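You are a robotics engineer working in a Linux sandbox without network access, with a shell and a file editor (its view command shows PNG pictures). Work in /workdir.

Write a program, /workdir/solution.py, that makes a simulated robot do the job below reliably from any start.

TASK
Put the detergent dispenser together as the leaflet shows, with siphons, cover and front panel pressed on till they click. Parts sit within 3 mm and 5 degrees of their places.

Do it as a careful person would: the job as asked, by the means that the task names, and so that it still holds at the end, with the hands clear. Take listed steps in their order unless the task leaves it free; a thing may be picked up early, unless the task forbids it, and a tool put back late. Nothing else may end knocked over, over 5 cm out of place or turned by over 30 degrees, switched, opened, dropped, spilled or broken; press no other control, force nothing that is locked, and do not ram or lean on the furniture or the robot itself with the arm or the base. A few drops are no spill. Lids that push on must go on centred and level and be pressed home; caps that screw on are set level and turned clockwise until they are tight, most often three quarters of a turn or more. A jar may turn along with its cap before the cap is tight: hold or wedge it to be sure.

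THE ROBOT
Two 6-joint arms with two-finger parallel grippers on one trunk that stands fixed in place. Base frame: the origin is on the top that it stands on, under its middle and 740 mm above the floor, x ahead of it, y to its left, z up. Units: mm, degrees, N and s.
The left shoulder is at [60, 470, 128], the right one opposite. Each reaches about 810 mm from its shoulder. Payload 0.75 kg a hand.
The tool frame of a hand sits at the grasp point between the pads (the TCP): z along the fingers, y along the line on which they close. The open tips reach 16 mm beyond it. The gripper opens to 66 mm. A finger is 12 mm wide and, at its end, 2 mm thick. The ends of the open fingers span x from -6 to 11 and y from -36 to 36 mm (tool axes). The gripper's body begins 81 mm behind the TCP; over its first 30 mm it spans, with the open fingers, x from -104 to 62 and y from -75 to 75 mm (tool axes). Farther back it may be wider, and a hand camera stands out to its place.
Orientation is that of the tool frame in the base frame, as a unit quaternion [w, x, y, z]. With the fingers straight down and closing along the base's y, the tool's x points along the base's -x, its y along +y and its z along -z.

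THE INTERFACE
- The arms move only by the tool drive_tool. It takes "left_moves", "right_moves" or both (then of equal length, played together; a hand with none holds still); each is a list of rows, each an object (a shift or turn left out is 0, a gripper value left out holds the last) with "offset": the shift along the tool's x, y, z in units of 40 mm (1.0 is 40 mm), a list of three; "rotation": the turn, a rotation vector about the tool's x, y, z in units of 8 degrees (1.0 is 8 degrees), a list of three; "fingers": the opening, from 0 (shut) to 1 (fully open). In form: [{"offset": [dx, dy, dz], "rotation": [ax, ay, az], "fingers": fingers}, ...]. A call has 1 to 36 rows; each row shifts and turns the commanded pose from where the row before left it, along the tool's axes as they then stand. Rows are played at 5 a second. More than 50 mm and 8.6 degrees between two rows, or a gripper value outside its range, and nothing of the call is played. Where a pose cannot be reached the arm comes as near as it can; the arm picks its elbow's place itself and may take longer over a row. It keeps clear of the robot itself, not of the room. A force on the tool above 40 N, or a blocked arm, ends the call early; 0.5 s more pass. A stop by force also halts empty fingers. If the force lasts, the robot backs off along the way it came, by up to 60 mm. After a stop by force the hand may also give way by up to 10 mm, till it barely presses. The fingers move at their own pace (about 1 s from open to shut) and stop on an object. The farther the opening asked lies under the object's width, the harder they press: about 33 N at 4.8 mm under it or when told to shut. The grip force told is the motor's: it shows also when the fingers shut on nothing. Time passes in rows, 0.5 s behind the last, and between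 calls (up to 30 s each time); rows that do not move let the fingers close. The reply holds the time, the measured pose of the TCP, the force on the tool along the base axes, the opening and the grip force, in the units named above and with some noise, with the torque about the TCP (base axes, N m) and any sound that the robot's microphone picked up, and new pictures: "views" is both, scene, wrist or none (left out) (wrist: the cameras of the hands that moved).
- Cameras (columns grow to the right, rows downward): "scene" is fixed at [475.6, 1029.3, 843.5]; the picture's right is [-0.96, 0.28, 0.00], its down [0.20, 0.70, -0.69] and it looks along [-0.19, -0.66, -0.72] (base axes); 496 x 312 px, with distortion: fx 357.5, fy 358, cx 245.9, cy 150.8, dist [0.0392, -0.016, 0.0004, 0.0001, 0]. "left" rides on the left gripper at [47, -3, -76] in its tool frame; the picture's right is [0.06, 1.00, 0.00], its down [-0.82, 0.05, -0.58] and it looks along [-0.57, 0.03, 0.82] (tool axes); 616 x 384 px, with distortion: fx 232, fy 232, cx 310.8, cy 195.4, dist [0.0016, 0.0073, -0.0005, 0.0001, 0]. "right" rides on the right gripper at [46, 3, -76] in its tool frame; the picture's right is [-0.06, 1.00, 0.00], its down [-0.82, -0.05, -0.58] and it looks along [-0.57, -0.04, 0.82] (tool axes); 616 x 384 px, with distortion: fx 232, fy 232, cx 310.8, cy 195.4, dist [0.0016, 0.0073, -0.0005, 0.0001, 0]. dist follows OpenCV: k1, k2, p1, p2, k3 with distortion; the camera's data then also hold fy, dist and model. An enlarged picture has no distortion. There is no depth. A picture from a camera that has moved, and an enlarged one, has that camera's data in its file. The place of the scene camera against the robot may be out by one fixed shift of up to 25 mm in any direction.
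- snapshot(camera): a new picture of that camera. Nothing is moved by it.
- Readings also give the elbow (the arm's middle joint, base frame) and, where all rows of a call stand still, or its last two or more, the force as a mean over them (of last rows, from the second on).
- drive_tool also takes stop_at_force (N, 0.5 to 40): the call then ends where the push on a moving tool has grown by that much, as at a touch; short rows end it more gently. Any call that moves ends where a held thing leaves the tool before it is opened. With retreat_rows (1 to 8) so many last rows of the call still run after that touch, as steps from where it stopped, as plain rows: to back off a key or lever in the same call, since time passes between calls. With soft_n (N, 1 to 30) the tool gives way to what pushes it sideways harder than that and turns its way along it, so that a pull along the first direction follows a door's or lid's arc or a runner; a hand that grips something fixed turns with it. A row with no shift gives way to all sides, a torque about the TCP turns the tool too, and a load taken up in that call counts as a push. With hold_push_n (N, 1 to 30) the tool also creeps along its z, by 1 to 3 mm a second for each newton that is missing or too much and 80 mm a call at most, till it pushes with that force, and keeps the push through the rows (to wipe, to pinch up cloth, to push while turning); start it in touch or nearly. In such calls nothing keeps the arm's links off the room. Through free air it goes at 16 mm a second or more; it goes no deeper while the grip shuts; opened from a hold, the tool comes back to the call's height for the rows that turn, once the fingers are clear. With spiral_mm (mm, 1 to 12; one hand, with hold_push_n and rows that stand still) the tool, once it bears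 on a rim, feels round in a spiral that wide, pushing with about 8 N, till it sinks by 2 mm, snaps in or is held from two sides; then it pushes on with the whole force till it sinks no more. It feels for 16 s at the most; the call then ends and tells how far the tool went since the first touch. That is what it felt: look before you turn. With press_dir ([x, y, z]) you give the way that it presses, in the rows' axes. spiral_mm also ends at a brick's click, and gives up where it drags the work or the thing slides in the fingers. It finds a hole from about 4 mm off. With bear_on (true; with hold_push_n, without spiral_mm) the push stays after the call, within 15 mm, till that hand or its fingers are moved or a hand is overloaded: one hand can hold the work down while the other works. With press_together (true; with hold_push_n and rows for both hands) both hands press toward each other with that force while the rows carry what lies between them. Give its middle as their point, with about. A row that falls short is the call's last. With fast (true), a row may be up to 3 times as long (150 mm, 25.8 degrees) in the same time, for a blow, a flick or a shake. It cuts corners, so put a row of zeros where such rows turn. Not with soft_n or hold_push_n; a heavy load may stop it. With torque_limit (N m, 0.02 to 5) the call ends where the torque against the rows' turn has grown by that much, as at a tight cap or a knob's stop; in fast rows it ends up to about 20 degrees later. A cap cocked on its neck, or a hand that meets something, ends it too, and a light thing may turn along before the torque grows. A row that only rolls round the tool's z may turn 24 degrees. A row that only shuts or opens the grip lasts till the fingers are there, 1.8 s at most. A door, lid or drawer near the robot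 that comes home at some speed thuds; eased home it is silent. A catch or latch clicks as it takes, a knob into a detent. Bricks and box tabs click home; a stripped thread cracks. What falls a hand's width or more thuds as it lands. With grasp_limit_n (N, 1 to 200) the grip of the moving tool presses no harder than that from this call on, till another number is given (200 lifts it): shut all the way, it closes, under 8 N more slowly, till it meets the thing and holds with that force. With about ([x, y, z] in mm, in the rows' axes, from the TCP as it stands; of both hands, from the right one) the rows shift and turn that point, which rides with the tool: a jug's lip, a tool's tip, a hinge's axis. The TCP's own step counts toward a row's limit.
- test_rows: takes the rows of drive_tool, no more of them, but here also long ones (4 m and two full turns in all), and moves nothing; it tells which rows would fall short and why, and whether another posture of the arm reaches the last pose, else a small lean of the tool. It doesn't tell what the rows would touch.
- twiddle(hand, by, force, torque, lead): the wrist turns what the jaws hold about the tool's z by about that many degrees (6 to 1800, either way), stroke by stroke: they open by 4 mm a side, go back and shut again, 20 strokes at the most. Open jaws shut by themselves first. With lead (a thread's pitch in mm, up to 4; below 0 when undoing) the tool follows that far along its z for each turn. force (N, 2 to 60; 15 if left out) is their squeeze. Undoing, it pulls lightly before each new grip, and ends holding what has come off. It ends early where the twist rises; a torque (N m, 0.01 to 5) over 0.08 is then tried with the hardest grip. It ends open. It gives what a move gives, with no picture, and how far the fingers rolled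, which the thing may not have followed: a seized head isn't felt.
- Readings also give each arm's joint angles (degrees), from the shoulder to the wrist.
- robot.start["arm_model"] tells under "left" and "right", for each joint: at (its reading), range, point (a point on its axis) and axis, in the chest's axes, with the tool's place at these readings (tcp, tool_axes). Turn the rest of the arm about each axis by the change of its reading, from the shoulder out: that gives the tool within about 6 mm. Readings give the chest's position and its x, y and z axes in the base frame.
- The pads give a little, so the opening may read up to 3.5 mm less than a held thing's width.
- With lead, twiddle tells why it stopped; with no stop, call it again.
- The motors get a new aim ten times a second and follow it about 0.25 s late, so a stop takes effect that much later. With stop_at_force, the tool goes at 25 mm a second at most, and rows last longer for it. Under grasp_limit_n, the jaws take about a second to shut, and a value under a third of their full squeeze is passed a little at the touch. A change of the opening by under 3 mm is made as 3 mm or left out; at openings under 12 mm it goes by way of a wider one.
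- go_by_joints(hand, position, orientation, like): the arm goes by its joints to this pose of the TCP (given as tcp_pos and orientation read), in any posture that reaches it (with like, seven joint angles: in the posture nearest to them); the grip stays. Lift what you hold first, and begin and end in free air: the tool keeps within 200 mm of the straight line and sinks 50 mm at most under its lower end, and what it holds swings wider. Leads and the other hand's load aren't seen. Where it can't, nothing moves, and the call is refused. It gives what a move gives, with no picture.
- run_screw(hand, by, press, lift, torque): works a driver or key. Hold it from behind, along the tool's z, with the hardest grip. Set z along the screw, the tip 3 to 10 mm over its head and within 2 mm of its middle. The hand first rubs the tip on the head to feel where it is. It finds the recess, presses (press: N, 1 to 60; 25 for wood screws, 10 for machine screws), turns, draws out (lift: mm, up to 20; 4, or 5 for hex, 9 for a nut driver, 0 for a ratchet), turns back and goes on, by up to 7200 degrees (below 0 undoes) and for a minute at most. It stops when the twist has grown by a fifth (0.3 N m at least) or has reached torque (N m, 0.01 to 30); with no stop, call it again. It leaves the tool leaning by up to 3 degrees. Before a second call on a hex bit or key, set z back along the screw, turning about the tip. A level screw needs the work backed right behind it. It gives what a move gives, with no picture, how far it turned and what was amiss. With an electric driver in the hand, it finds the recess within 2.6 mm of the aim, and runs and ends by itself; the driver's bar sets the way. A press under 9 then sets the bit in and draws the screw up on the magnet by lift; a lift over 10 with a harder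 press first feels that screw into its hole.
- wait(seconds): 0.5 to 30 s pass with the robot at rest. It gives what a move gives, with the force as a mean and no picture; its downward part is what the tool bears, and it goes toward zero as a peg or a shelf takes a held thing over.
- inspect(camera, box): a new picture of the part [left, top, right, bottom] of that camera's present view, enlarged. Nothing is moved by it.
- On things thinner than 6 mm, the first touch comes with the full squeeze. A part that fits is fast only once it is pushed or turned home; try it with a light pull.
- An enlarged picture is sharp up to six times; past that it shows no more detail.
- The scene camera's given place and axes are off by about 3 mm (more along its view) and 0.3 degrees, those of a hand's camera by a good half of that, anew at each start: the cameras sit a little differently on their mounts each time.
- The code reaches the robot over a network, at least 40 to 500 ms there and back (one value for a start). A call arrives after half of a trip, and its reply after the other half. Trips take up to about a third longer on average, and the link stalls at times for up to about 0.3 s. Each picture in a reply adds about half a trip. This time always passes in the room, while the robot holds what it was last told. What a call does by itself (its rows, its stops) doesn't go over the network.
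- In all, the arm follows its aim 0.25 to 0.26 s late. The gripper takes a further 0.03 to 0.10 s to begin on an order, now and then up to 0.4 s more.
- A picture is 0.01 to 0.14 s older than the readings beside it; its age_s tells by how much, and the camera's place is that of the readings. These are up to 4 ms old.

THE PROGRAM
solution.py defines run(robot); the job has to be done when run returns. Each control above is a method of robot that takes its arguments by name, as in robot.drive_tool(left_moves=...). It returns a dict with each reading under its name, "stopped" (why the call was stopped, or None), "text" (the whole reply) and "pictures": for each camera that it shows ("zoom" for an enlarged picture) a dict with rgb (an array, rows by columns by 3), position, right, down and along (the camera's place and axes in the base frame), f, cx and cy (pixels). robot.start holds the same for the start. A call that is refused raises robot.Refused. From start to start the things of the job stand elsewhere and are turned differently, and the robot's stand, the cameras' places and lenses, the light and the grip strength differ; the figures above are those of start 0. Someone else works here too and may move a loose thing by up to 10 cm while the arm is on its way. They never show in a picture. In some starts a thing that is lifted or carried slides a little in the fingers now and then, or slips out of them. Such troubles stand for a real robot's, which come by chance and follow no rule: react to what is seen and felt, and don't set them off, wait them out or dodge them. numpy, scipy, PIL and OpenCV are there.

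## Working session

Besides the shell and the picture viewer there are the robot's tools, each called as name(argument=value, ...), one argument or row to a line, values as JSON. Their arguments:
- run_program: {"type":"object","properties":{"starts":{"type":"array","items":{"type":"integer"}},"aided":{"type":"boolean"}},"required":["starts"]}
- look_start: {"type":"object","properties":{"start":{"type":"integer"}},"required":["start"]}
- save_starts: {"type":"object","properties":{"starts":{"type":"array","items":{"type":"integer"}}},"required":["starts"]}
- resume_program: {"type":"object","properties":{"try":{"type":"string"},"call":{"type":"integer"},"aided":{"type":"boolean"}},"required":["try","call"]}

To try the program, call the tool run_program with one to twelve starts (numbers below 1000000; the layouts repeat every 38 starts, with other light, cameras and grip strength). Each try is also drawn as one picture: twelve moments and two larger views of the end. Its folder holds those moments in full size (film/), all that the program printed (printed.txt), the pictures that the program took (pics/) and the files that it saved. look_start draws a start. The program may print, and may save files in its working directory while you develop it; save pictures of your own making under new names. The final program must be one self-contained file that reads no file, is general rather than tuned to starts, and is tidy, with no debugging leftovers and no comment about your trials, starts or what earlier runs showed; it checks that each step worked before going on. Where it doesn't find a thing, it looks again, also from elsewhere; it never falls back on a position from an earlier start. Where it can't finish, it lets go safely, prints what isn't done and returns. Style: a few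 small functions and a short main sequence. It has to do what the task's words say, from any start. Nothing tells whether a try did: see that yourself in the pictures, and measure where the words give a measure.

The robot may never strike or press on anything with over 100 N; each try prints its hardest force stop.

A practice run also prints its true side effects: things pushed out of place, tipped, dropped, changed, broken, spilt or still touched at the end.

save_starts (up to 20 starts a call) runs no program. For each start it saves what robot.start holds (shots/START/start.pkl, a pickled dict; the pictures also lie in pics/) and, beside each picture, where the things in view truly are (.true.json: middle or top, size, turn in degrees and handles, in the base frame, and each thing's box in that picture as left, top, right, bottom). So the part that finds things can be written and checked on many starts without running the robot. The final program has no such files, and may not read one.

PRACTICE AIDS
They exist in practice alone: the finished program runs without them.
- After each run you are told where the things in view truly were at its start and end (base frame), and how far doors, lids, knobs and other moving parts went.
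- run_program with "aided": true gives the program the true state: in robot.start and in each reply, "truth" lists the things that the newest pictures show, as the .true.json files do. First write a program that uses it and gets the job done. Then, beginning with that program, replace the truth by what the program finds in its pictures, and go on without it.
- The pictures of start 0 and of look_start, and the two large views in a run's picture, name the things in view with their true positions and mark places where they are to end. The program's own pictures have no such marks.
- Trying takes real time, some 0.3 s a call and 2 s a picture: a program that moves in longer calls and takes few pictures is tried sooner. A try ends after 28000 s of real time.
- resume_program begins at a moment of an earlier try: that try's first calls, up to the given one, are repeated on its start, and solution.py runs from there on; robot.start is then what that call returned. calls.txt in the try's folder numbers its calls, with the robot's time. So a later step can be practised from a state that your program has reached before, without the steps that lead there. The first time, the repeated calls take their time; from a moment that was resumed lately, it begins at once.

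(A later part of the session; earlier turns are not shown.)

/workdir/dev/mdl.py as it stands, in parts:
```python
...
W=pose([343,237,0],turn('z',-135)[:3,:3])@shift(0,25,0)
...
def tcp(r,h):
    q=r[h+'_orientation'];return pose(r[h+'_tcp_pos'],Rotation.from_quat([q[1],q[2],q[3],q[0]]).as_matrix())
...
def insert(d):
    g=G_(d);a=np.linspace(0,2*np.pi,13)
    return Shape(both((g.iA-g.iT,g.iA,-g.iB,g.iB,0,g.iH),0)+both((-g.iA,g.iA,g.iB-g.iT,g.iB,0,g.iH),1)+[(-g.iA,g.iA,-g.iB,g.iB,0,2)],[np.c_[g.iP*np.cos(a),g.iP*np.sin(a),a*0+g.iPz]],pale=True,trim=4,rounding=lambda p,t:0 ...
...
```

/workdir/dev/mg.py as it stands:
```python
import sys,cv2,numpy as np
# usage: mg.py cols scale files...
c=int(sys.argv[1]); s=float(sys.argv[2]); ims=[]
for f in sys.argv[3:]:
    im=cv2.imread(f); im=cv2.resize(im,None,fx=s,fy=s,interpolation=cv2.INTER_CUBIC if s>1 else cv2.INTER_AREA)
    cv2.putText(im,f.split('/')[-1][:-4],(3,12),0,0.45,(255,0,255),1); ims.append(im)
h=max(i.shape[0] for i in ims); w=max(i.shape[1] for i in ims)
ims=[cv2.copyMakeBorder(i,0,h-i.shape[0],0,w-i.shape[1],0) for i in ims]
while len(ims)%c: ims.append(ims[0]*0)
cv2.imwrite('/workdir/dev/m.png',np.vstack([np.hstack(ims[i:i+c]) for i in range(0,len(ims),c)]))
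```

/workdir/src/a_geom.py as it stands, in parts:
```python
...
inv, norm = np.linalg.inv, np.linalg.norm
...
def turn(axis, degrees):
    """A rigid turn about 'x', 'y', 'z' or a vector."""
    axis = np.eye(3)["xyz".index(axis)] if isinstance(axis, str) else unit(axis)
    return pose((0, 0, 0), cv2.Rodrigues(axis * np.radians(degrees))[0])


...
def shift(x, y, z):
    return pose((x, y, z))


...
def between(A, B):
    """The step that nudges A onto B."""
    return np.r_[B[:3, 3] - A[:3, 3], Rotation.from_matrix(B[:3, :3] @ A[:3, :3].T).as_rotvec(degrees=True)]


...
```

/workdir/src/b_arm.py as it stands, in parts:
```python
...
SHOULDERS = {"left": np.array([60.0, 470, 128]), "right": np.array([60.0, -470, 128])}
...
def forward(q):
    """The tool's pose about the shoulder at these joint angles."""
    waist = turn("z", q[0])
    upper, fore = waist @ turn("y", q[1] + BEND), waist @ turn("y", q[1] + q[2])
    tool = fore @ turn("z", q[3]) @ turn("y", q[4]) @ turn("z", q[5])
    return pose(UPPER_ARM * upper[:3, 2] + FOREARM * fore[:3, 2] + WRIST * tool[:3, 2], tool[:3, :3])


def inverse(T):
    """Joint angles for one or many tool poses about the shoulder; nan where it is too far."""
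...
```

run_program(
  starts=[28,1,27,33],
)

```text
start 28: the program ran to its end; ended at 151 s after 71 calls; force stops 0; side effects: none; picture: runs/012_start28/film.png
truly, at the start (base frame, mm): long divider middle [516.0, 382.0, 35.0], turned -45.0 degrees; liquid baffle middle [467.0, 332.0, 38.0], turned -45.0 degrees; softener insert middle [283.0, 42.0, 31.0], turned -135.0 degrees; bleach insert middle [219.0, 106.0, 31.0], turned -135.0 degrees; softener siphon middle [173.0, 194.0, 29.0], turned -135.0 degrees; bleach siphon middle [131.0, 152.0, 29.0], turned -135.0 degrees; insert cover middle [148.0, 14.0, 24.0], turned -135.0 degrees; front panel middle [568.0, 434.0, 47.0], turned 135.0 degrees; detergent dispenser middle [356.0, 224.0, 37.0], turned -135.0 degrees; grey work board middle [343.0, 237.0, 12.0], turned -135.0 degrees; dispenser leaflet middle [530.0, 38.0, 133.0], turned -134.0 degrees
truly, at the end (base frame, mm): long divider middle [516.0, 382.0, 35.0], turned -45.0 degrees; liquid baffle middle [467.0, 332.0, 38.0], turned -45.0 degrees; softener insert middle [283.0, 42.0, 31.0], turned -135.0 degrees; bleach insert middle [219.0, 106.0, 31.0], turned -135.0 degrees; softener siphon middle [173.0, 194.0, 29.0], turned -135.0 degrees; bleach siphon middle [131.0, 152.0, 29.0], turned -135.0 degrees; insert cover middle [148.0, 14.0, 24.0], turned -135.0 degrees; front panel middle [568.0, 434.0, 47.0], turned 135.0 degrees; detergent dispenser middle [356.0, 224.0, 37.0], turned -135.0 degrees; grey work board middle [343.0, 237.0, 12.0], turned -135.0 degrees; dispenser leaflet middle [530.0, 38.0, 133.0], turned -134.0 degrees; yellow t-shirt middle [-162.0, -115.0, 26.0], its own corners (two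 of the hem, then the upper outer ends) [[-155.0, -133.0, 1.0], [-138.0, -68.0, 1.0], [-127.0, -27.0, 5.0], [-166.0, -214.0, 1.0]], the middle of its top edge [-81.0, -34.0, 1.0], 24% lying open

start 1: the program ran to its end; ended at 145 s after 79 calls; force stops 0; side effects: none; picture: runs/012_start1/film.png
truly, at the start (base frame, mm): long divider middle [466.0, 362.0, 28.0], turned 135.0 degrees; liquid baffle middle [465.0, 331.0, 38.0], turned -45.0 degrees; softener insert middle [283.0, 42.0, 31.0], turned -135.0 degrees; bleach insert middle [197.0, 98.0, 31.0], turned -40.0 degrees; softener siphon middle [185.0, 204.0, 19.0], turned 158.0 degrees; bleach siphon middle [129.0, 132.0, 19.0], turned -147.0 degrees; insert cover middle [148.0, 14.0, 24.0], turned -135.0 degrees; front panel middle [625.0, 469.0, 22.0], turned 136.0 degrees; detergent dispenser middle [356.0, 224.0, 37.0], turned -135.0 degrees; grey work board middle [343.0, 237.0, 12.0], turned -135.0 degrees
truly, at the end (base frame, mm): long divider middle [466.0, 362.0, 28.0], turned 135.0 degrees; liquid baffle middle [465.0, 331.0, 38.0], turned -45.0 degrees; softener insert middle [283.0, 42.0, 31.0], turned -135.0 degrees; bleach insert middle [197.0, 98.0, 31.0], turned -40.0 degrees; softener siphon middle [185.0, 204.0, 19.0], turned 158.0 degrees; bleach siphon middle [129.0, 132.0, 19.0], turned -147.0 degrees; insert cover middle [148.0, 14.0, 24.0], turned -135.0 degrees; front panel middle [625.0, 469.0, 22.0], turned 136.0 degrees; detergent dispenser middle [356.0, 224.0, 37.0], turned -135.0 degrees; grey work board middle [343.0, 237.0, 12.0], turned -135.0 degrees; dispenser leaflet middle [546.0, 53.0, 133.0], turned -133.0 degrees; yellow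 t-shirt middle [-162.0, -115.0, 26.0], its own corners (two of the hem, then the upper outer ends) [[-155.0, -133.0, 1.0], [-138.0, -68.0, 1.0], [-127.0, -27.0, 5.0], [-166.0, -214.0, 1.0]], the middle of its top edge [-81.0, -34.0, 1.0], 24% lying open

start 27: the program ran to its end; ended at 125 s after 66 calls; force stops 0; side effects: none; picture: runs/012_start27/film.png
truly, at the start (base frame, mm): long divider middle [405.0, 324.0, 29.0], turned 135.0 degrees; liquid baffle middle [467.0, 332.0, 38.0], turned -45.0 degrees; softener insert middle [342.0, 56.0, 31.0], turned 136.0 degrees; bleach insert middle [192.0, 115.0, 31.0], turned -167.0 degrees; softener siphon middle [173.0, 194.0, 29.0], turned -135.0 degrees; bleach siphon middle [131.0, 152.0, 29.0], turned -135.0 degrees; insert cover middle [148.0, 14.0, 24.0], turned -135.0 degrees; front panel middle [598.0, 475.0, 25.0], turned -40.0 degrees; detergent dispenser middle [356.0, 224.0, 37.0], turned -135.0 degrees; grey work board middle [343.0, 237.0, 12.0], turned -135.0 degrees; dispenser leaflet middle [592.0, 79.0, 133.0], turned -134.0 degrees
truly, at the end (base frame, mm): long divider middle [405.0, 324.0, 29.0], turned 135.0 degrees; liquid baffle middle [467.0, 332.0, 38.0], turned -45.0 degrees; softener insert middle [342.0, 56.0, 31.0], turned 136.0 degrees; bleach insert middle [192.0, 115.0, 31.0], turned -167.0 degrees; softener siphon middle [173.0, 194.0, 29.0], turned -135.0 degrees; bleach siphon middle [131.0, 152.0, 29.0], turned -135.0 degrees; insert cover middle [148.0, 14.0, 24.0], turned -135.0 degrees; front panel middle [598.0, 475.0, 25.0], turned -40.0 degrees; detergent dispenser middle [356.0, 224.0, 37.0], turned -135.0 degrees; grey work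 board middle [343.0, 237.0, 12.0], turned -135.0 degrees; dispenser leaflet middle [592.0, 79.0, 133.0], turned -134.0 degrees; yellow t-shirt middle [-162.0, -115.0, 26.0], its own corners (two of the hem, then the upper outer ends) [[-155.0, -133.0, 1.0], [-138.0, -68.0, 1.0], [-127.0, -27.0, 5.0], [-166.0, -214.0, 1.0]], the middle of its top edge [-81.0, -34.0, 1.0], 24% lying open

start 33: the program ran to its end; ended at 136 s after 66 calls; force stops 0; side effects: none; picture: runs/012_start33/film.png
truly, at the start (base frame, mm): long divider middle [516.0, 382.0, 35.0], turned -45.0 degrees; liquid baffle middle [467.0, 332.0, 38.0], turned -45.0 degrees; softener insert middle [279.0, 60.0, 31.0], turned 60.0 degrees; bleach insert middle [228.0, 133.0, 31.0], turned -37.0 degrees; softener siphon middle [192.0, 190.0, 19.0], turned -94.0 degrees; bleach siphon middle [131.0, 125.0, 19.0], turned -162.0 degrees; insert cover middle [148.0, 14.0, 24.0], turned -135.0 degrees; front panel middle [616.0, 458.0, 25.0], turned 155.0 degrees; detergent dispenser middle [356.0, 224.0, 37.0], turned -135.0 degrees; grey work board middle [343.0, 237.0, 12.0], turned -135.0 degrees
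truly, at the end (base frame, mm): long divider middle [516.0, 382.0, 35.0], turned -45.0 degrees; liquid baffle middle [467.0, 332.0, 38.0], turned -45.0 degrees; softener insert middle [279.0, 60.0, 31.0], turned 60.0 degrees; bleach insert middle [228.0, 133.0, 31.0], turned -37.0 degrees; softener siphon middle [192.0, 190.0, 19.0], turned -94.0 degrees; bleach siphon middle [131.0, 125.0, 19.0], turned -162.0 degrees; insert cover middle [148.0, 14.0, 24.0], turned -135.0 degrees; front panel middle [616.0, 458.0, 25.0], turned 155.0 degrees; detergent dispenser middle [356.0, 224.0, 37.0], turned -135.0 degrees; grey work board middle [343.0, 237.0, 12.0], turned -135.0 degrees; dispenser leaflet middle [550.0, 66.0, 133.0], turned -135.0 degrees; yellow t-shirt middle [-162.0, -115.0, 26.0], its own corners (two of the hem, then the upper outer ends) [[-155.0, -133.0, 1.0], [-138.0, -68.0, 1.0], [-127.0, -27.0, 5.0], [-166.0, -214.0, 1.0]], the middle of its top edge [-81.0, -34.0, 1.0], 24% lying open
```

```bash
cd /workdir/runs; cat 012_start28/log.txt | cut -c1-220; for s in 1 27 33; do echo == $s; grep -v "settled\|locate" 012_start$s/log.txt | cut -c1-200; done; python3 ../dev/mg.py 3 1 012_start28/v*survey_1.jpg 012_start28/v*locate*.jpg 012_start1/v*survey_1.jpg 012_start27/v*survey_1.jpg 012_start33/v*survey_0.jpg
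```

```text
   2   5s locate left True m0.57 n550 step [-0.95  2.81  0.79 -0.36 -0.09 -0.12] zero [ 0.   0.  -0.1 -0.1  0.5  0.1]
   6  20s locate right True m0.61 n563 step [-4.68 -3.05  0.86  2.07  1.59  0.17] zero [ 0.   0.1 -0.1 -2.3  0.  -0.5]
  10  32s locate left True m0.62 n454 step [-0.73  0.29 -1.6  -0.41  0.26 -0.05] zero [ 0.1  0.   0.  -0.   0.7  0.1]
  10  32s detect cover False 
  10  32s detect front panel True [254.6  -6.1  24.2] [-89.8   0.5 -89.8]
  10  32s detect long divider True [-224.    -4.3   11.7] [91.7  1.  -1.5]
  10  32s detect liquid baffle True [-155.7   -4.8   11.1] [90.2  0.1  0.5]
  10  33s detect bleach insert True [181.3 -19.3  13. ] [180.    1.1  -1.5]
  10  33s detect softener insert True [180.4  71.8  10.2] [179.8   0.4  -2.5]
  10  33s detect bleach siphon False 
  10  33s detect softener siphon True [ 150.  -115.9   11. ] [55.8  0.3 -0.1]
  13  42s locate left True m0.70 n585 step [-3.8  -4.16  3.36  0.72 -0.02 -0.01] zero [ 0.4  0.6 -0.7 -0.6  0.7  0.4]
  13  42s detect cover False 
  13  42s detect bleach siphon True [63.9 45.1 18.2] [-89.   -0.   89.5]
  13  42s PLAN long divider grip 21 [-224.7  -21.5   59. ] [ -88.3   -1.  -178.5] to [ 8.   0.  15.4] [90.  0.  0.] True q [-10.  25.  89.  -0.  68.  34.] [-41.  10. 110.   0.  59.   4.]
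  13  42s PLAN liquid baffle grip 0 [-155.2   -4.8   64.1] [-89.8  -0.1 179.5] to [-38.    0.   15.4] [180.   0.   0.] True q [-19.  19.  96.   1.  64.  26.] [-35.  13. 104.   0.  62. -79.]
  13  43s PLAN bleach insert grip 0 [180.5 -20.3  53. ] [  -0.    -1.1 -178.5] to [46.  45.  15.4] [0. 0. 0.] True q [ -66.   14.  107.   -0.   57. -111.] [-47.  21.  95.   0.  63.  88.]
  13  43s PLAN softener insert grip 0 [180.1  70.1  50.2] [  -0.2   -0.4 -177.5] to [ 46.  -45.   15.4] [0. 0. 0.] True q [ -63.   28.   85.    1.   64. -108.] [-47.   6. 117.   0.  56.  88.]
  13  44s TROUBLE the bleach siphon lies where it can't be gripped
  13  44s PLAN softener siphon grip 40 [ 150.  -115.7   49. ] [-64.1  -0.3 179.8] to [ 46.  -45.   19.4] [-90.   0.   0.] True q [-68.  -1. 128.   0.  53. -48.] [-47.   6. 117.   0.  56. 118.]
  13  44s TROUBLE the front panel lies where it can't be gripped
  25  70s   settled [-1.08  0.15 -0.53 -0.02 -0.08 -0.24]
  26  72s locate left True m0.77 n597 step [ 1.07  0.98 -1.94 -0.19  0.12  0.  ] zero [ 0.2  0.9 -0.8 -0.5  0.7  0.2]
  35  84s   settled [ 0.09  0.15  0.22 -0.07  0.08 -0.13]
  45  97s   settled [-0.1   0.47 -0.25 -0.09 -0.18  0.12]
  52 107s   settled [ 0.12  0.26 -0.13  0.02 -0.14 -0.14]
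  55 111s   settled [ 0.08  0.23  0.    0.18  0.07 -0.13]
  70 131s   glided left -0.1 [-0.27 -0.2   0.13 -0.18  0.02 -0.06] F [-1.  1.  4.] w66.0
  71 131s locate left True m0.78 n645 step [ 0.08 -0.55 -0.15  0.04  0.03  0.02] zero [ 0.2  0.8 -0.6 -0.5  0.5  0.2]
  71 132s end
== 1
  10  30s detect cover False 
  10  30s detect front panel True [326.4  -5.4  28.1] [ 89.7   4.6 -90.6]
  10  30s detect long divider False 
  10  30s detect liquid baffle False 
  10  30s detect bleach insert True [203.  -29.5  13.7] [95.4 -0.8 -2.8]
  10  30s detect softener insert True [180.2  71.3  11.6] [-179.9    0.3   -1.9]
  10  31s detect bleach siphon True [229.9 -86.3  18.4] [-12.4  -0.   89.9]
  10  31s detect softener siphon True [ 150.9 -109.    17.3] [-69.5  -0.   89.7]
  13  38s detect cover False 
  13  39s detect long divider True [-196.7  -26.8   15.3] [90.2  0.3 59.9]
  13  39s detect liquid baffle True [-154.8   -5.4   12.5] [89.9 -0.2  4.4]
  13  39s PLAN long divider grip 8 [-174.4  -26.6   49.8] [-179.9   -6.9 -179.7] to [ 8.   0.  35.4] [-90.   0.   0.] True q [-17.  17. 102.   4.  58. 113.] [ -65.   24.  104.   46.   82. -132.]
  13  39s PLAN liquid baffle grip 0 [-150.8   -5.7   65.4] [-90.1   0.2 175.6] to [-38.    0.   15.4] [180.   0.   0.] True q [-20.  18.  98.   1.  62.  22.] [-33.  13. 104.  -3.  63. -79.]
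  13  39s PLAN bleach insert grip 0 [201.1 -30.3  53.6] [ -84.6    0.8 -177.2] to [46.  45.  15.4] [0. 0. 0.] True q [-68.  13. 108.  -5.  57. -28.] [-45.  21.  95.  -3.  64.  89.]
  13  39s PLAN softener insert grip 0 [179.9  70.   51.5] [   0.1   -0.3 -178.1] to [ 46.  -45.   15.4] [0. 0. 0.] True q [ -62.   28.   84.   -3.   66. -108.] [-46.   6. 117.  -3.  57.  89.]
  13  39s PLAN bleach siphon grip 8 [ 222.9 -118.3   28.9] [ 77.6 -36.9 180. ] to [46.  45.  19.4] [150.   0.   0.] True q [-90.  -3. 147.  76.  20.  74.] [ -29.   10.  133. -102.   35.  131.]
  13  41s PLAN softener siphon grip 3 [ 127.5 -117.8   27.4] [-159.5   -0.3 -180. ] to [  84.8 -131.2   18.4] [60.  0. 90.] False q [-63.   0. 132.  -3.  48.  51.] [-60.  -5. 138.  -3.  47. -76.]
  13  41s TROUBLE the front panel lies where it can't be gripped
  78 127s   glided left -0.8 [ 0.15  1.04  0.75  0.22  0.09 -0.04] F [-1.  4.  2.] w66.0
  79 128s end
== 27
  10  31s detect cover False 
  10  31s detect front panel True [326.4  -5.6  27.1] [ 89.7   4.2 -90.2]
  10  31s detect long divider False 
  10  31s detect liquid baffle True [-155.1   -5.6   10.9] [88.7  1.  -0.8]
  10  31s detect bleach insert True [194.2 -46.5  13.3] [148.2   2.1   1. ]
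  10  31s detect softener insert False 
  10  31s detect bleach siphon False 
  10  31s detect softener siphon True [ 60.  -45.   18.2] [-87.9  -0.   90. ]
  13  38s detect cover False 
  13  38s detect long divider True [-124.9  -37.4   14.6] [89.5  1.8 80. ]
  13  38s detect softener insert True [129.7 103.4  10.7] [90.9 -1.5 -0.5]
  13  39s detect bleach siphon True [63.6 44.6 17.9] [-90.   0.  90.]
  13  39s TROUBLE the long divider lies where it can't be gripped
  13  39s PLAN liquid baffle grip 0 [-155.8   -4.6   63.8] [ -91.3   -1.  -179.2] to [-38.    0.   15.4] [180.   0.   0.] True q [-18.  22.  92.  -1.  70.  27.] [-34.  15. 101.  -1.  66. -80.]
  13  39s PLAN bleach insert grip 1 [193.4 -45.2  53.3] [ 148.2    2.1 -179. ] to [46.  45.  15.4] [180.   0.   0.] True q [-67.  14. 106.  -3.  63.  99.] [-46.  23.  93.  -1.  67.  88.]
  13  39s PLAN softener insert grip 7 [154.  102.8  50.9] [ -89.1    1.5 -179.5] to [ 46.  -45.   15.4] [180.   0.   0.] True q [-58.  35.  72.  -1.  73. -15.] [-46.  12. 109.  -1.  61. -92.]
  13  40s TROUBLE the bleach siphon lies where it can't be gripped
  13  42s TROUBLE the softener siphon lies where it can't be gripped
  13  43s TROUBLE the front panel lies where it can't be gripped
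  65 113s   glided left -2.0 [-0.31  0.65  1.96 -0.01  0.11  0.12] F [1. 1. 3.] w66.0
  66 114s end
== 33
  10  32s detect cover False 
  10  32s detect front panel True [254.5  -5.1  26.8] [-90.4  -4.8 -89.4]
  10  32s detect long divider True [-327.2   21.7   17.8] [-68.1  -1.2  64.1]
  10  32s detect liquid baffle True [-156.2   -4.8   11.3] [90.   0.   0.9]
  10  32s detect bleach insert True [151.2 -34.2  10.7] [98.   0.4  5.9]
  10  33s detect softener insert True [170.1  56.1  11.1] [15.2 -0.7  1.8]
  10  33s detect bleach siphon True [225.4 -80.2  18.1] [13.7  0.  90. ]
  10  33s detect softener siphon True [155.6 -94.8  17.2] [-71.5   0.   89.2]
  13  41s detect cover True [-360.    29.     7.3] [-159.6    9.8    0.3]
  13  41s TROUBLE the long divider lies where it can't be gripped
  13  41s PLAN liquid baffle grip 0 [-155.3   -4.8   64.3] [-90.   -0.  179.1] to [-38.    0.   15.4] [180.   0.   0.] True q [-18.  19.  96.  -2.  63.  26.] [-33.  14. 104.  -3.  62. -79.]
  13  41s PLAN bleach insert grip 0 [155.2 -33.4  50.4] [-82.   -0.4 174.1] to [46.  45.  15.4] [0. 0. 0.] True q [-65.  14. 108.   2.  61. -32.] [-45.  21.  95.  -3.  63.  89.]
  13  41s PLAN softener insert grip 0 [170.   54.8  51.1] [-164.8    0.7  178.2] to [ 46.  -45.   15.4] [0. 0. 0.] True q [-61.  25.  89.  -3.  63.  58.] [-46.   6. 117.  -3.  56.  89.]
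  13  42s PLAN bleach siphon grip 17 [ 234.  -115.4   26.6] [-76.3  53.  180. ] to [46.  45.  19.4] [90.  0.  0.] True q [-107.   12.  140.   77.   51. -143.] [-29.  27.  94. -40.  73. -59.]
  13  44s TROUBLE the softener siphon lies where it can't be gripped
  13  44s TROUBLE the cover lies where it can't be gripped
  13  44s TROUBLE the front panel lies where it can't be gripped
  65 118s   glided left -1.9 [-0.34  1.49  1.86  0.18 -0.02 -0.47] F [-0.  8.  2.] w66.0
  66 119s end
```

View /workdir/dev/m.png

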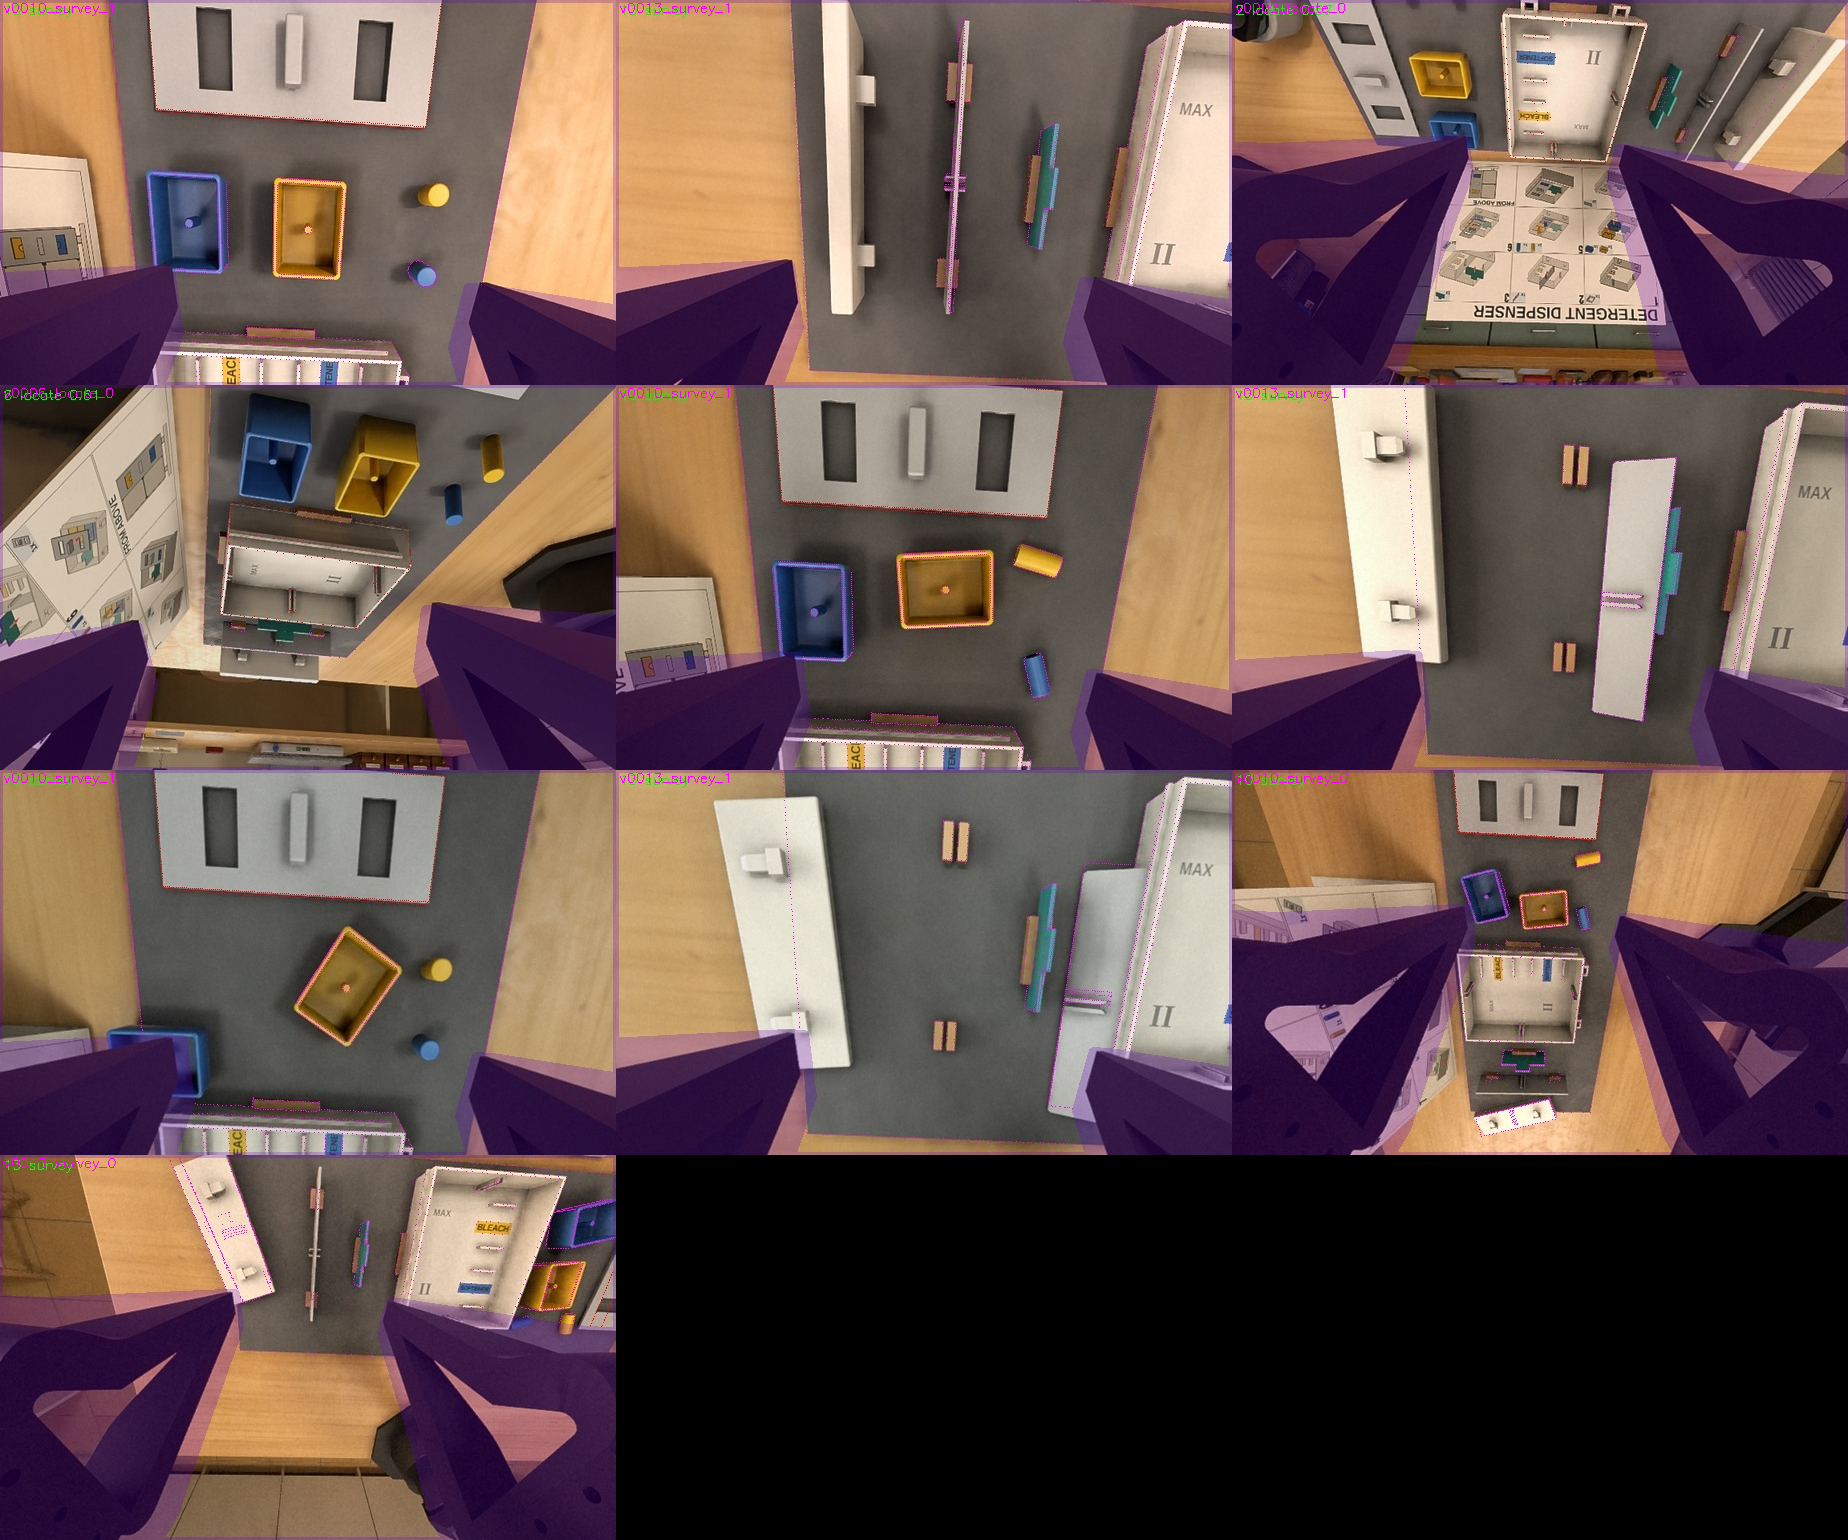

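```bash
cd /workdir/dev; cat > t8.py <<'E'
from load import *
for s in sys.argv[1:]:
    R,V=pickle.load(open(f'/workdir/runs/{s}/rec.pkl','rb'))
    M=[r for r in R if r[0]=='move' and r[2]=='left']
    for a,b in zip(M,M[1:]):
        want=b[3]-a[4];got=b[4]-a[4]
        if np.abs(want).max()<3: print(b[1],' '.join('%5.2f/%5.2f '%x for x in zip(want,got)),between(forward(b[3]),forward(b[4]))[:3].round(1))
E
python3 t8.py 012_start33 012_start28 | cut -c1-130
```

```text
16  0.06/ 0.04  -0.22/ 0.07  -1.12/-0.66  -0.41/-0.36   0.57/ 0.96   0.08/ 0.11  [-2.4  2.1 -4.4]
17  0.02/-0.03  -0.29/-0.36  -0.46/-0.57  -0.05/ 0.06  -0.39/-0.37  -0.03/ 0.16  [ 0.3 -0.1  1. ]
18  0.04/ 0.02   0.07/-0.06   0.11/ 0.08  -0.11/-0.08  -0.02/-0.16  -0.19/ 0.04  [ 0.4 -0.3  1. ]
19  0.02/ 0.05   0.13/ 0.05   0.03/ 0.19  -0.04/ 0.04   0.14/ 0.01  -0.24/-0.31  [ 0.1  0.6 -0.3]
20 -0.03/-0.05   0.08/ 0.02  -0.15/-0.05  -0.08/-0.11   0.13/ 0.35   0.07/-0.15  [-1.1  0.7 -0.2]
21  0.01/-0.08   0.05/-0.02  -0.11/-0.07   0.03/ 0.14  -0.22/-0.34   0.22/ 0.01  [ 0.  -0.3  0.3]
22  0.10/ 0.23   0.07/ 0.04  -0.03/-0.05  -0.12/-0.30   0.13/ 0.17   0.21/ 0.42  [0.1 0.3 0.3]
23 -0.13/ 0.02   0.03/ 0.10   0.01/-0.11   0.18/-0.03  -0.04/ 0.12  -0.21/ 0.02  [0.2 0.2 0.2]
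25 -0.32/-0.37  -0.39/-0.22  -0.15/-0.29   0.27/ 0.38   0.23/ 0.48  -0.35/-0.60  [-0.1  0.1 -0.5]
26  0.05/-0.03  -0.17/-0.16   0.14/-0.06  -0.10/-0.04  -0.24/-0.04   0.25/-0.03  [-0.1 -0.3  0.9]
27  0.08/ 0.00  -0.02/ 0.01   0.21/ 0.26  -0.07/ 0.03  -0.21/-0.36   0.27/ 0.53  [ 0.1 -0.3 -0.5]
28  0.07/-0.01  -0.02/ 0.06  -0.06/-0.21  -0.09/ 0.01   0.16/ 0.52  -0.25/-0.03  [-0.6  0.2  0.2]
29  0.09/ 0.21  -0.08/-0.15   0.15/ 0.21  -0.10/-0.30  -0.36/-0.63  -0.22/-0.09  [ 0.6 -0.3  0.2]
30 -0.12/ 0.03   0.07/ 0.04  -0.06/-0.08   0.20/ 0.01   0.27/ 0.39  -0.13/-0.39  [0.  0.5 0.3]
31 -0.15/-0.17   0.03/-0.04   0.02/ 0.02   0.19/ 0.29  -0.11/-0.13   0.25/ 0.30  [0.1 0.2 0.4]
32  0.02/ 0.01   0.07/-0.02  -0.00/ 0.03  -0.10/-0.08   0.01/-0.15  -0.04/ 0.03  [ 0.3 -0.2  0.4]
33  0.01/-0.03   0.09/ 0.20  -0.03/-0.06  -0.02/ 0.08   0.17/ 0.36  -0.07/-0.05  [-0.3  0.4 -0.7]
34  0.03/ 0.04  -0.12/-0.02   0.03/ 0.10  -0.10/-0.08  -0.20/-0.23  -0.03/ 0.06  [ 0.   0.2 -1.1]
35  0.01/-0.01  -0.24/-0.17   0.21/ 0.10  -0.02/ 0.04  -0.12/-0.05  -0.07/-0.02  [ 0.3 -0.1  0.1]
36 -0.36/-0.36   0.52/ 0.23  -0.25/-0.03  -0.06/-0.04  -0.30/-0.47  -0.44/-0.34  [-0.3  0.4  0.8]
37 -0.00/-0.03   0.28/ 0.58  -0.21/-0.45  -0.02/-0.07   0.17/ 0.45  -0.10/-0.03  [-0.  -0.5 -0.8]
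38  0.03/-0.07  -0.30/-0.05   0.24/ 0.03   0.05/ 0.14  -0.28/-0.42  -0.07/-0.19  [ 1.  -1.3 -0.6]
39  0.10/ 0.26  -0.24/-0.18   0.21/ 0.25  -0.10/-0.29   0.14/ 0.08   0.12/-0.10  [ 0.4  0.2 -0.6]
40 -0.16/-0.07  -0.06/-0.02  -0.03/-0.04   0.19/ 0.22   0.05/ 0.13   0.22/ 0.03  [ 0.3  0.6 -0.3]
41 -0.08/-0.05  -0.04/-0.13   0.00/ 0.02  -0.03/-0.04  -0.08/-0.13   0.19/ 0.43  [0.2 0.1 0.5]
42 -0.04/-0.24   0.09/ 0.10  -0.02/-0.11   0.01/ 0.00   0.06/-0.37  -0.24/-0.34  [ 0.5 -2.3  0.4]
43  0.20/-0.01  -0.01/-0.05   0.09/ 0.25   0.01/ 0.04   0.43/ 0.41   0.10/-0.13  [-1.4 -0.6 -0.6]
44  0.21/ 0.24   0.04/-0.02  -0.16/-0.01  -0.03/ 0.07   0.02/ 0.19   0.22/-0.03  [-0.6  1.2 -0.4]
45 -0.03/ 0.17   0.06/ 0.08  -0.15/-0.14  -0.10/-0.26  -0.17/-0.25   0.26/ 0.48  [ 0.8  0.4 -0.2]
46  0.59/ 0.88  -0.58/-0.68   0.44/ 0.43   0.16/ 0.07   0.20/ 0.44   0.57/ 0.70  [0.4 1.8 0.7]
47 -0.29/ 0.02   0.10/-0.01   0.01/ 0.26   0.09/-0.05  -0.25/-0.51  -0.14/ 0.05  [ 0.9  1.4 -0.6]
48 -0.32/-0.53   0.11/ 0.12  -0.25/-0.32   0.14/ 0.49   0.26/ 0.56  -0.19/-0.27  [-0.8  0.3  0.1]
49  0.21/ 0.07  -0.02/ 0.03   0.06/-0.06  -0.36/-0.55  -0.30/-0.14   0.08/ 0.16  [-1.1 -1.3  0.3]
50  0.14/ 0.03  -0.05/ 0.00   0.12/ 0.06   0.20/ 0.36  -0.16/-0.07  -0.08/ 0.01  [-0.2 -0.2 -0.1]
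51  0.12/ 0.07  -0.05/-0.02   0.07/ 0.11  -0.16/-0.04  -0.09/-0.35  -0.09/-0.32  [ 0.6 -0.4 -0.5]
52  0.05/ 0.34  -0.03/-0.12  -0.04/ 0.02  -0.13/-0.48   0.25/ 0.09   0.22/ 0.42  [0.7 0.4 0.3]
53 -0.29/-0.03   0.09/-0.01  -0.06/-0.03   0.36/ 0.15   0.16/ 0.33  -0.19/ 0.09  [0.1 1.3 0.5]
54 -0.27/-0.33   0.10/ 0.04  -0.03/-0.10   0.20/ 0.33  -0.17/-0.22  -0.28/-0.53  [ 0.3 -0.3  0.7]
55  0.07/ 0.08   0.06/-0.02   0.07/ 0.35  -0.13/-0.04   0.05/-0.22   0.25/ 0.25  [ 0.   0.5 -1. ]
56 -0.00/-0.01   0.08/-0.02   0.38/ 0.74  -0.00/-0.01  -0.46/-0.72  -0.00/ 0.03  [-0.6  0.4 -1.2]
57  0.01/ 0.04   0.23/ 0.68   0.19/ 0.23  -0.01/-0.03  -0.41/-0.08  -0.03/-0.08  [-0.7  0.8 -3.3]
58 -0.03/-0.13  -0.24/ 0.00   0.80/ 0.29   0.01/ 0.20  -1.37/-1.31   0.05/ 0.02  [ 1.7 -1.4  1. ]
59  0.09/ 0.01  -0.18/-0.11   0.73/ 1.30  -0.19/-0.23  -0.34/-0.90   0.03/-0.04  [-0.9 -0.1 -3.4]
60  0.08/ 0.10   0.17/ 0.01   0.26/ 0.87   0.02/-0.16  -0.51/-0.80   0.07/ 0.08  [-1.7  0.9 -2. ]
61 -0.03/-0.00   0.36/ 0.55   0.01/-0.02   0.17/ 0.11  -0.52/-0.49  -0.00/ 0.00  [ 0.1 -0.1 -1.1]
62 -0.03/-0.02  -0.02/-0.02   0.52/ 1.07   0.06/ 0.26  -0.68/-0.74  -0.01/-0.04  [-1.5  2.1 -2.9]
63 -0.01/ 0.07   0.26/ 0.07   0.14/ 0.84  -0.20/-0.17  -0.89/-1.19   0.04/ 0.17  [-1.4  2.  -2.3]
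64 -0.09/-0.13   0.43/ 0.74  -0.08/-0.03  -0.04/ 0.08  -0.55/-0.23  -0.13/-0.74  [-1.   1.  -2.4]
65  0.04/-0.01  -0.05/-0.01   0.56/ 1.20  -0.13/-0.10  -1.19/-1.69   0.61/ 0.09  [-1.3  0.8 -3.5]
16  0.05/ 0.03  -1.08/-0.76   0.08/ 0.08  -0.29/-0.11   0.23/ 0.28   0.70/ 0.78  [ 0.4  0.3 -2.2]
17  0.01/ 0.00  -0.32/-0.25   0.00/-0.06  -0.19/-0.11  -0.05/ 0.27  -0.07/ 0.02  [-0.5  0.6 -0.2]
18  0.01/ 0.08  -0.07/-0.15   0.07/ 0.10  -0.08/-0.11  -0.32/-0.35  -0.10/ 0.10  [0.1 0.3 0.3]
19 -0.07/-0.06   0.08/ 0.04  -0.04/-0.07   0.03/-0.04   0.03/-0.22  -0.19/-0.05  [ 0.6 -0.8  0.4]
20 -0.01/-0.01   0.04/ 0.03   0.03/-0.08   0.07/ 0.00   0.25/ 0.05  -0.14/-0.01  [ 0.7 -1.   0.6]
21  0.00/-0.01   0.01/-0.04   0.11/ 0.13   0.07/-0.00   0.20/ 0.27  -0.13/-0.00  [-0.5  0.   0.2]
22  0.01/-0.01   0.05/-0.01  -0.02/ 0.05   0.07/ 0.00  -0.07/-0.04  -0.13/-0.01  [-0.6  0.   0. ]
23  0.02/-0.02   0.06/-0.02  -0.07/ 0.03   0.07/ 0.07  -0.03/ 0.14  -0.12/-0.03  [-1.   0.5  0. ]
24  0.04/ 0.14   0.08/ 0.08  -0.10/-0.10  -0.00/-0.07  -0.17/-0.49  -0.08/-0.11  [ 1.1 -0.4  0. ]
25 -0.10/-0.30   0.01/-0.07  -0.01/-0.01   0.07/ 0.15   0.32/ 0.37   0.02/-0.43  [-0.9 -0.7  0.5]
27  0.37/ 0.05  -0.31/-0.30  -0.13/-0.16  -0.21/-0.26   0.30/ 0.14   0.65/ 0.19  [-1.  -2.2  0.1]
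28  0.33/ 0.44  -0.01/-0.10   0.03/ 0.02   0.04/-0.08   0.16/-0.06   0.45/ 0.45  [ 0.8 -0.2  0.7]
29 -0.11/-0.03   0.09/-0.04   0.01/ 0.01   0.12/ 0.04   0.22/ 0.65   0.00/ 0.23  [-1.   1.3  0.9]
30 -0.08/-0.08   0.14/ 0.10  -0.01/-0.11   0.09/ 0.18  -0.42/-0.54  -0.22/-0.11  [ 0.9 -0.2  0.8]
31 -0.01/ 0.03   0.03/ 0.18   0.10/-0.07  -0.10/-0.04   0.11/ 0.72  -0.12/ 0.04  [-0.6  1.2 -0.1]
32 -0.04/ 0.00  -0.15/-0.11   0.17/ 0.20  -0.06/-0.11  -0.61/-0.85  -0.15/ 0.02  [ 0.7 -0.4 -0.4]
33 -0.04/ 0.02  -0.04/-0.06  -0.03/ 0.21   0.05/-0.04   0.25/-0.04  -0.17/-0.23  [ 0.1  0.1 -1.1]
34 -0.06/-0.01   0.01/ 0.05  -0.23/-0.13   0.09/ 0.15   0.29/ 0.73   0.06/-0.03  [-1.1  1.7 -0.8]
35 -0.04/ 0.01  -0.04/-0.10  -0.11/ 0.02  -0.06/-0.15  -0.44/-0.57   0.10/ 0.03  [-0.   0.2 -0.2]
36 -0.04/-0.05  -0.07/-0.04   0.16/ 0.08   0.09/ 0.18  -0.02/-0.22   0.08/-0.07  [ 1.  -0.4  0.2]
37  0.00/-0.04  -0.03/-0.05   0.08/ 0.09  -0.10/ 0.00   0.20/-0.04   0.15/-0.04  [ 0.6 -0.4  0.1]
38  0.04/-0.03   0.03/-0.01  -0.01/ 0.03  -0.10/-0.30   0.23/ 0.49   0.19/ 0.38  [-1.6 -0.1  0. ]
39  0.07/ 0.08   0.04/ 0.01  -0.04/-0.06   0.20/ 0.29  -0.26/-0.10  -0.19/-0.43  [-0.1  0.7  0.2]
40 -0.01/ 0.01   0.03/ 0.09   0.01/-0.14  -0.10/-0.00  -0.15/ 0.05   0.24/ 0.01  [0.3 0.4 0.3]
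41 -0.02/ 0.17  -0.06/-0.07   0.15/ 0.05  -0.10/-0.52  -0.20/-0.27   0.23/ 0.76  [ 0.4 -0.5  0.5]
42 -0.19/-0.02   0.01/-0.11   0.09/ 0.25   0.42/ 0.55   0.07/ 0.03  -0.53/-0.25  [ 0.6  1.7 -0.1]
43 -0.18/-0.25   0.12/-0.05  -0.16/ 0.06  -0.13/ 0.00   0.04/-0.01  -0.28/-0.25  [-0.7  0.6 -0.1]
44  0.07/-0.01   0.16/ 0.03  -0.22/-0.08  -0.13/ 0.00   0.06/ 0.05  -0.03/-0.01  [-0.6  0.4  0.1]
45  0.09/-0.01   0.13/-0.03  -0.14/ 0.02  -0.13/ 0.04   0.01/-0.10  -0.02/-0.02  [-0.4  0.3  0.2]
46 -0.29/-0.12   0.75/ 0.81  -0.53/-0.61  -0.17/-0.73  -0.12/-0.20  -0.38/-0.26  [ 0. -1.  0.]
47 -0.17/-0.03  -0.06/ 0.01   0.08/-0.04   0.56/ 0.48   0.08/ 0.06  -0.12/-0.21  [0.9 0.1 0.1]
48 -0.14/-0.17  -0.07/-0.06   0.12/ 0.06   0.08/ 0.00   0.02/ 0.00   0.09/-0.18  [-0.1 -0.6  0.2]
49  0.04/-0.07  -0.01/-0.00   0.06/ 0.01   0.08/ 0.11   0.02/ 0.03   0.27/ 0.42  [-0.3 -0.6  0.2]
50  0.11/ 0.02  -0.01/-0.02   0.06/ 0.03  -0.03/-0.00  -0.02/-0.01  -0.15/ 0.02  [-0.3 -0.4  0.2]
51  0.09/ 0.07   0.01/-0.06   0.03/ 0.08  -0.03/-0.11  -0.01/-0.06  -0.17/-0.32  [-0.4 -0.2  0.2]
52  0.02/-0.03   0.08/ 0.03  -0.06/-0.02   0.08/ 0.22   0.04/ 0.06   0.15/-0.06  [-0.1  0.3  0.1]
53  0.84/ 0.89  -0.51/-0.22   0.42/ 0.32  -0.14/-0.05   0.09/-0.00   0.99/ 0.90  [ 1.2 -0.1 -1.5]
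54 -0.06/-0.00  -0.29/-0.09   0.09/-0.10  -0.09/ 0.00   0.09/ 0.55   0.09/-0.00  [-0.   0.9 -0.4]
55 -0.05/-0.01  -0.21/-0.13   0.19/ 0.09  -0.10/-0.15  -0.46/-0.25   0.09/ 0.01  [-0.1  0.2 -0. ]
56 -0.00/-0.17   0.07/-0.04   0.39/ 0.42   0.00/ 0.04  -0.47/-0.85   0.01/-0.03  [ 0.2 -1.5  0.6]
57  0.16/ 0.07   0.16/ 0.02   0.27/ 0.51  -0.03/-0.26   0.02/-0.13   0.03/ 0.11  [-1.4 -0.7 -0.3]
58  0.09/ 0.07   0.23/ 0.34   0.19/ 0.33   0.23/ 0.18  -0.37/-0.49  -0.07/ 0.14  [-0.3 -0.1 -1.5]
59  0.02/ 0.02   0.01/-0.00   0.47/ 0.51   0.05/ 0.04  -0.63/-0.62  -0.20/-0.09  [-0.2  0.2 -0.1]
60 -0.01/ 0.00   0.11/-0.00   0.35/ 0.37   0.01/ 0.04  -0.51/-0.48  -0.10/-0.01  [-0.1  0.3  0.6]
61 -0.02/-0.01   0.17/ 0.13   0.26/ 0.32  -0.02/ 0.00  -0.38/-0.45  -0.09/-0.02  [ 0.   0.1 -0. ]
62 -0.01/ 0.00   0.13/ 0.25   0.31/ 0.33  -0.02/ 0.00  -0.41/-0.58  -0.07/ 0.00  [ 0.5 -0.3 -0.9]
63 -0.02/ 0.04   0.02/ 0.07   0.47/ 0.46  -0.02/ 0.00  -0.46/-0.53  -0.07/-0.11  [ 0.5  0.2 -0.3]
64 -0.06/-0.03   0.06/ 0.23   0.41/ 0.42  -0.01/ 0.00  -0.46/-0.65   0.05/-0.29  [ 0.7 -0.2 -1.2]
65 -0.04/-0.03  -0.01/-0.02   0.51/ 0.72  -0.01/-0.04  -0.50/-0.95   0.34/ 0.38  [ 0.4 -0.4 -1. ]
66 -0.02/-0.05   0.16/ 0.50   0.27/ 0.26   0.03/ 0.08  -0.20/-0.25  -0.03/ 0.04  [ 0.2 -0.2 -2.2]
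67  0.02/ 0.06  -0.12/ 0.03   0.65/ 0.59  -0.04/-0.11  -0.83/-0.66  -0.06/ 0.09  [-0.2  0.2 -0.7]
68 -0.04/-0.06   0.01/-0.02   0.49/ 0.29   0.07/ 0.07  -0.76/-0.48  -0.14/-0.08  [-0.1 -0.1  1.2]
69  0.01/ 0.03   0.09/ 0.03   0.37/ 0.90  -0.00/-0.08  -0.52/-1.07  -0.06/ 0.19  [-0.7  0.3 -2.2]
70 -0.02/-0.04   0.28/ 0.20  -0.00/ 0.13   0.08/ 0.04  -0.21/-0.44  -0.24/-0.31  [-0.1 -0.3 -0.1]
```

```bash
cd /workdir; cat > solution.py <<'E'
import sys,time; sys.path.insert(0,'/workdir/dev')
from load import *
from mdl import W,tcp
DOWN=np.diag([-1.,1,-1,1]);S=shift(*SHOULDERS['left'])
class A:
    def __init__(s,rb): s.rb=rb;s.log=[];s.take(rb.start,'start');s.aim=s.read
    def take(s,r,tag):
        s.r=r;s.read=inv(S)@tcp(r,'left');s.q=inverse(s.read)
        s.log.append(dict(tag=tag,aim=getattr(s,'aim',s.read),read=s.read,r={k:v for k,v in r.items() if k!='pictures'}))
    def play(s,Ts,tag='',**k):
        rows=[]
        for T in Ts:
            d=between(np.eye(4),inv(s.aim)@T);s.aim=T
            rows.append(dict(offset=list(d[:3]/40),rotation=list(d[3:]/8)))
        while rows:
            s.take(s.rb.drive_tool(left_moves=rows[:36],**k),tag);rows=rows[36:]
    def joints(s,q,tag='',still=1,**k):
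        q0=inverse(s.aim);n=int(max(np.abs(q-q0).max()/4,norm(forward(q)[:3,3]-s.aim[:3,3])/30))+1
        s.play([forward(q0+(q-q0)*min(1,i/n)) for i in range(1,n+1+still)],tag,**k)
def at(x,y,z,yaw=90,tilt=0): return inv(S)@W@shift(x,y,z)@turn('z',yaw)@turn('y',tilt)@DOWN
def run(robot):
    a=A(robot);rng=np.random.default_rng(1)
    q0=inverse(at(8,0,150));a.joints(q0,'go')
    for k in range(6): a.take(robot.wait(seconds=1),'wait')
    B=np.array([1.2,-1.6,1.4,0.7,0.8,1.2])*-1
    P=np.array([.4,.6,.5,.15,.2,.4])
    M={'fast':[B,B,0*B],'mid':[B,B,.66*B,.33*B,0*B],'slow':[B,B]+[B*(1-k/8) for k in range(1,9)],
       'centre':[B,B,.66*B,.33*B,0*B,0*B,0.2*B],
       'dither':[P*x for x in (2,2,-1.7,-1.7,1.4,1.4,-1.1,-1.1,.8,.8,-.5,-.5,0)],
       'shake':[P*x for x in (3,-2.7,2.4,-2.1,1.8,-1.5,1.2,-.9,.6,-.3,0)]}
    for name,m in M.items():
        for k in range(10):
            q=q0+rng.normal(size=6)*0.2
            a.play([forward(q+d) for d in m],name)
            if k<5: a.take(robot.wait(seconds=1),name+'+')
    for k in range(8):
        T=shift(*rng.normal(size=3)*0.7)@at(8,0,150)
        a.play([forward(inverse(shift(0,0,25)@T)+B*[1,0,0,1,0,1])]*3+[shift(0,0,h)@T for h in (25,20,15,10,5,0)],'desc0')
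        for h in (5,10,15,20): a.play([shift(0,0,-h+2.5)@T,shift(0,0,-h)@T],'desc%d'%h)
    pickle.dump(a.log,open('log.pkl','wb'))
E
cat > dev/t9.py <<'E'
from load import *
for s in sys.argv[1:]:
    L=pickle.load(open(f'/workdir/runs/{s}/log.pkl','rb'));print(s)
    for tag in dict.fromkeys(l['tag'] for l in L):
        R=[(i,l) for i,l in enumerate(L) if l['tag']==tag]
        if len(R)<3: continue
        if tag[-1]=='+':
            e=np.array([inverse(l['read'])-inverse(L[i-1]['read']) for i,l in R]);d=np.array([between(L[i-1]['read'],l['read']) for i,l in R])
        else:
            e=np.array([inverse(l['read'])-inverse(l['aim']) for i,l in R]);d=np.array([between(l['aim'],l['read']) for i,l in R])
        print('%-8s'%tag,'mean',e.mean(0),'sd',e.std(0),'| mm',d.mean(0)[:3].round(1),d.std(0)[:3])
E
```

```text
(no output)
```

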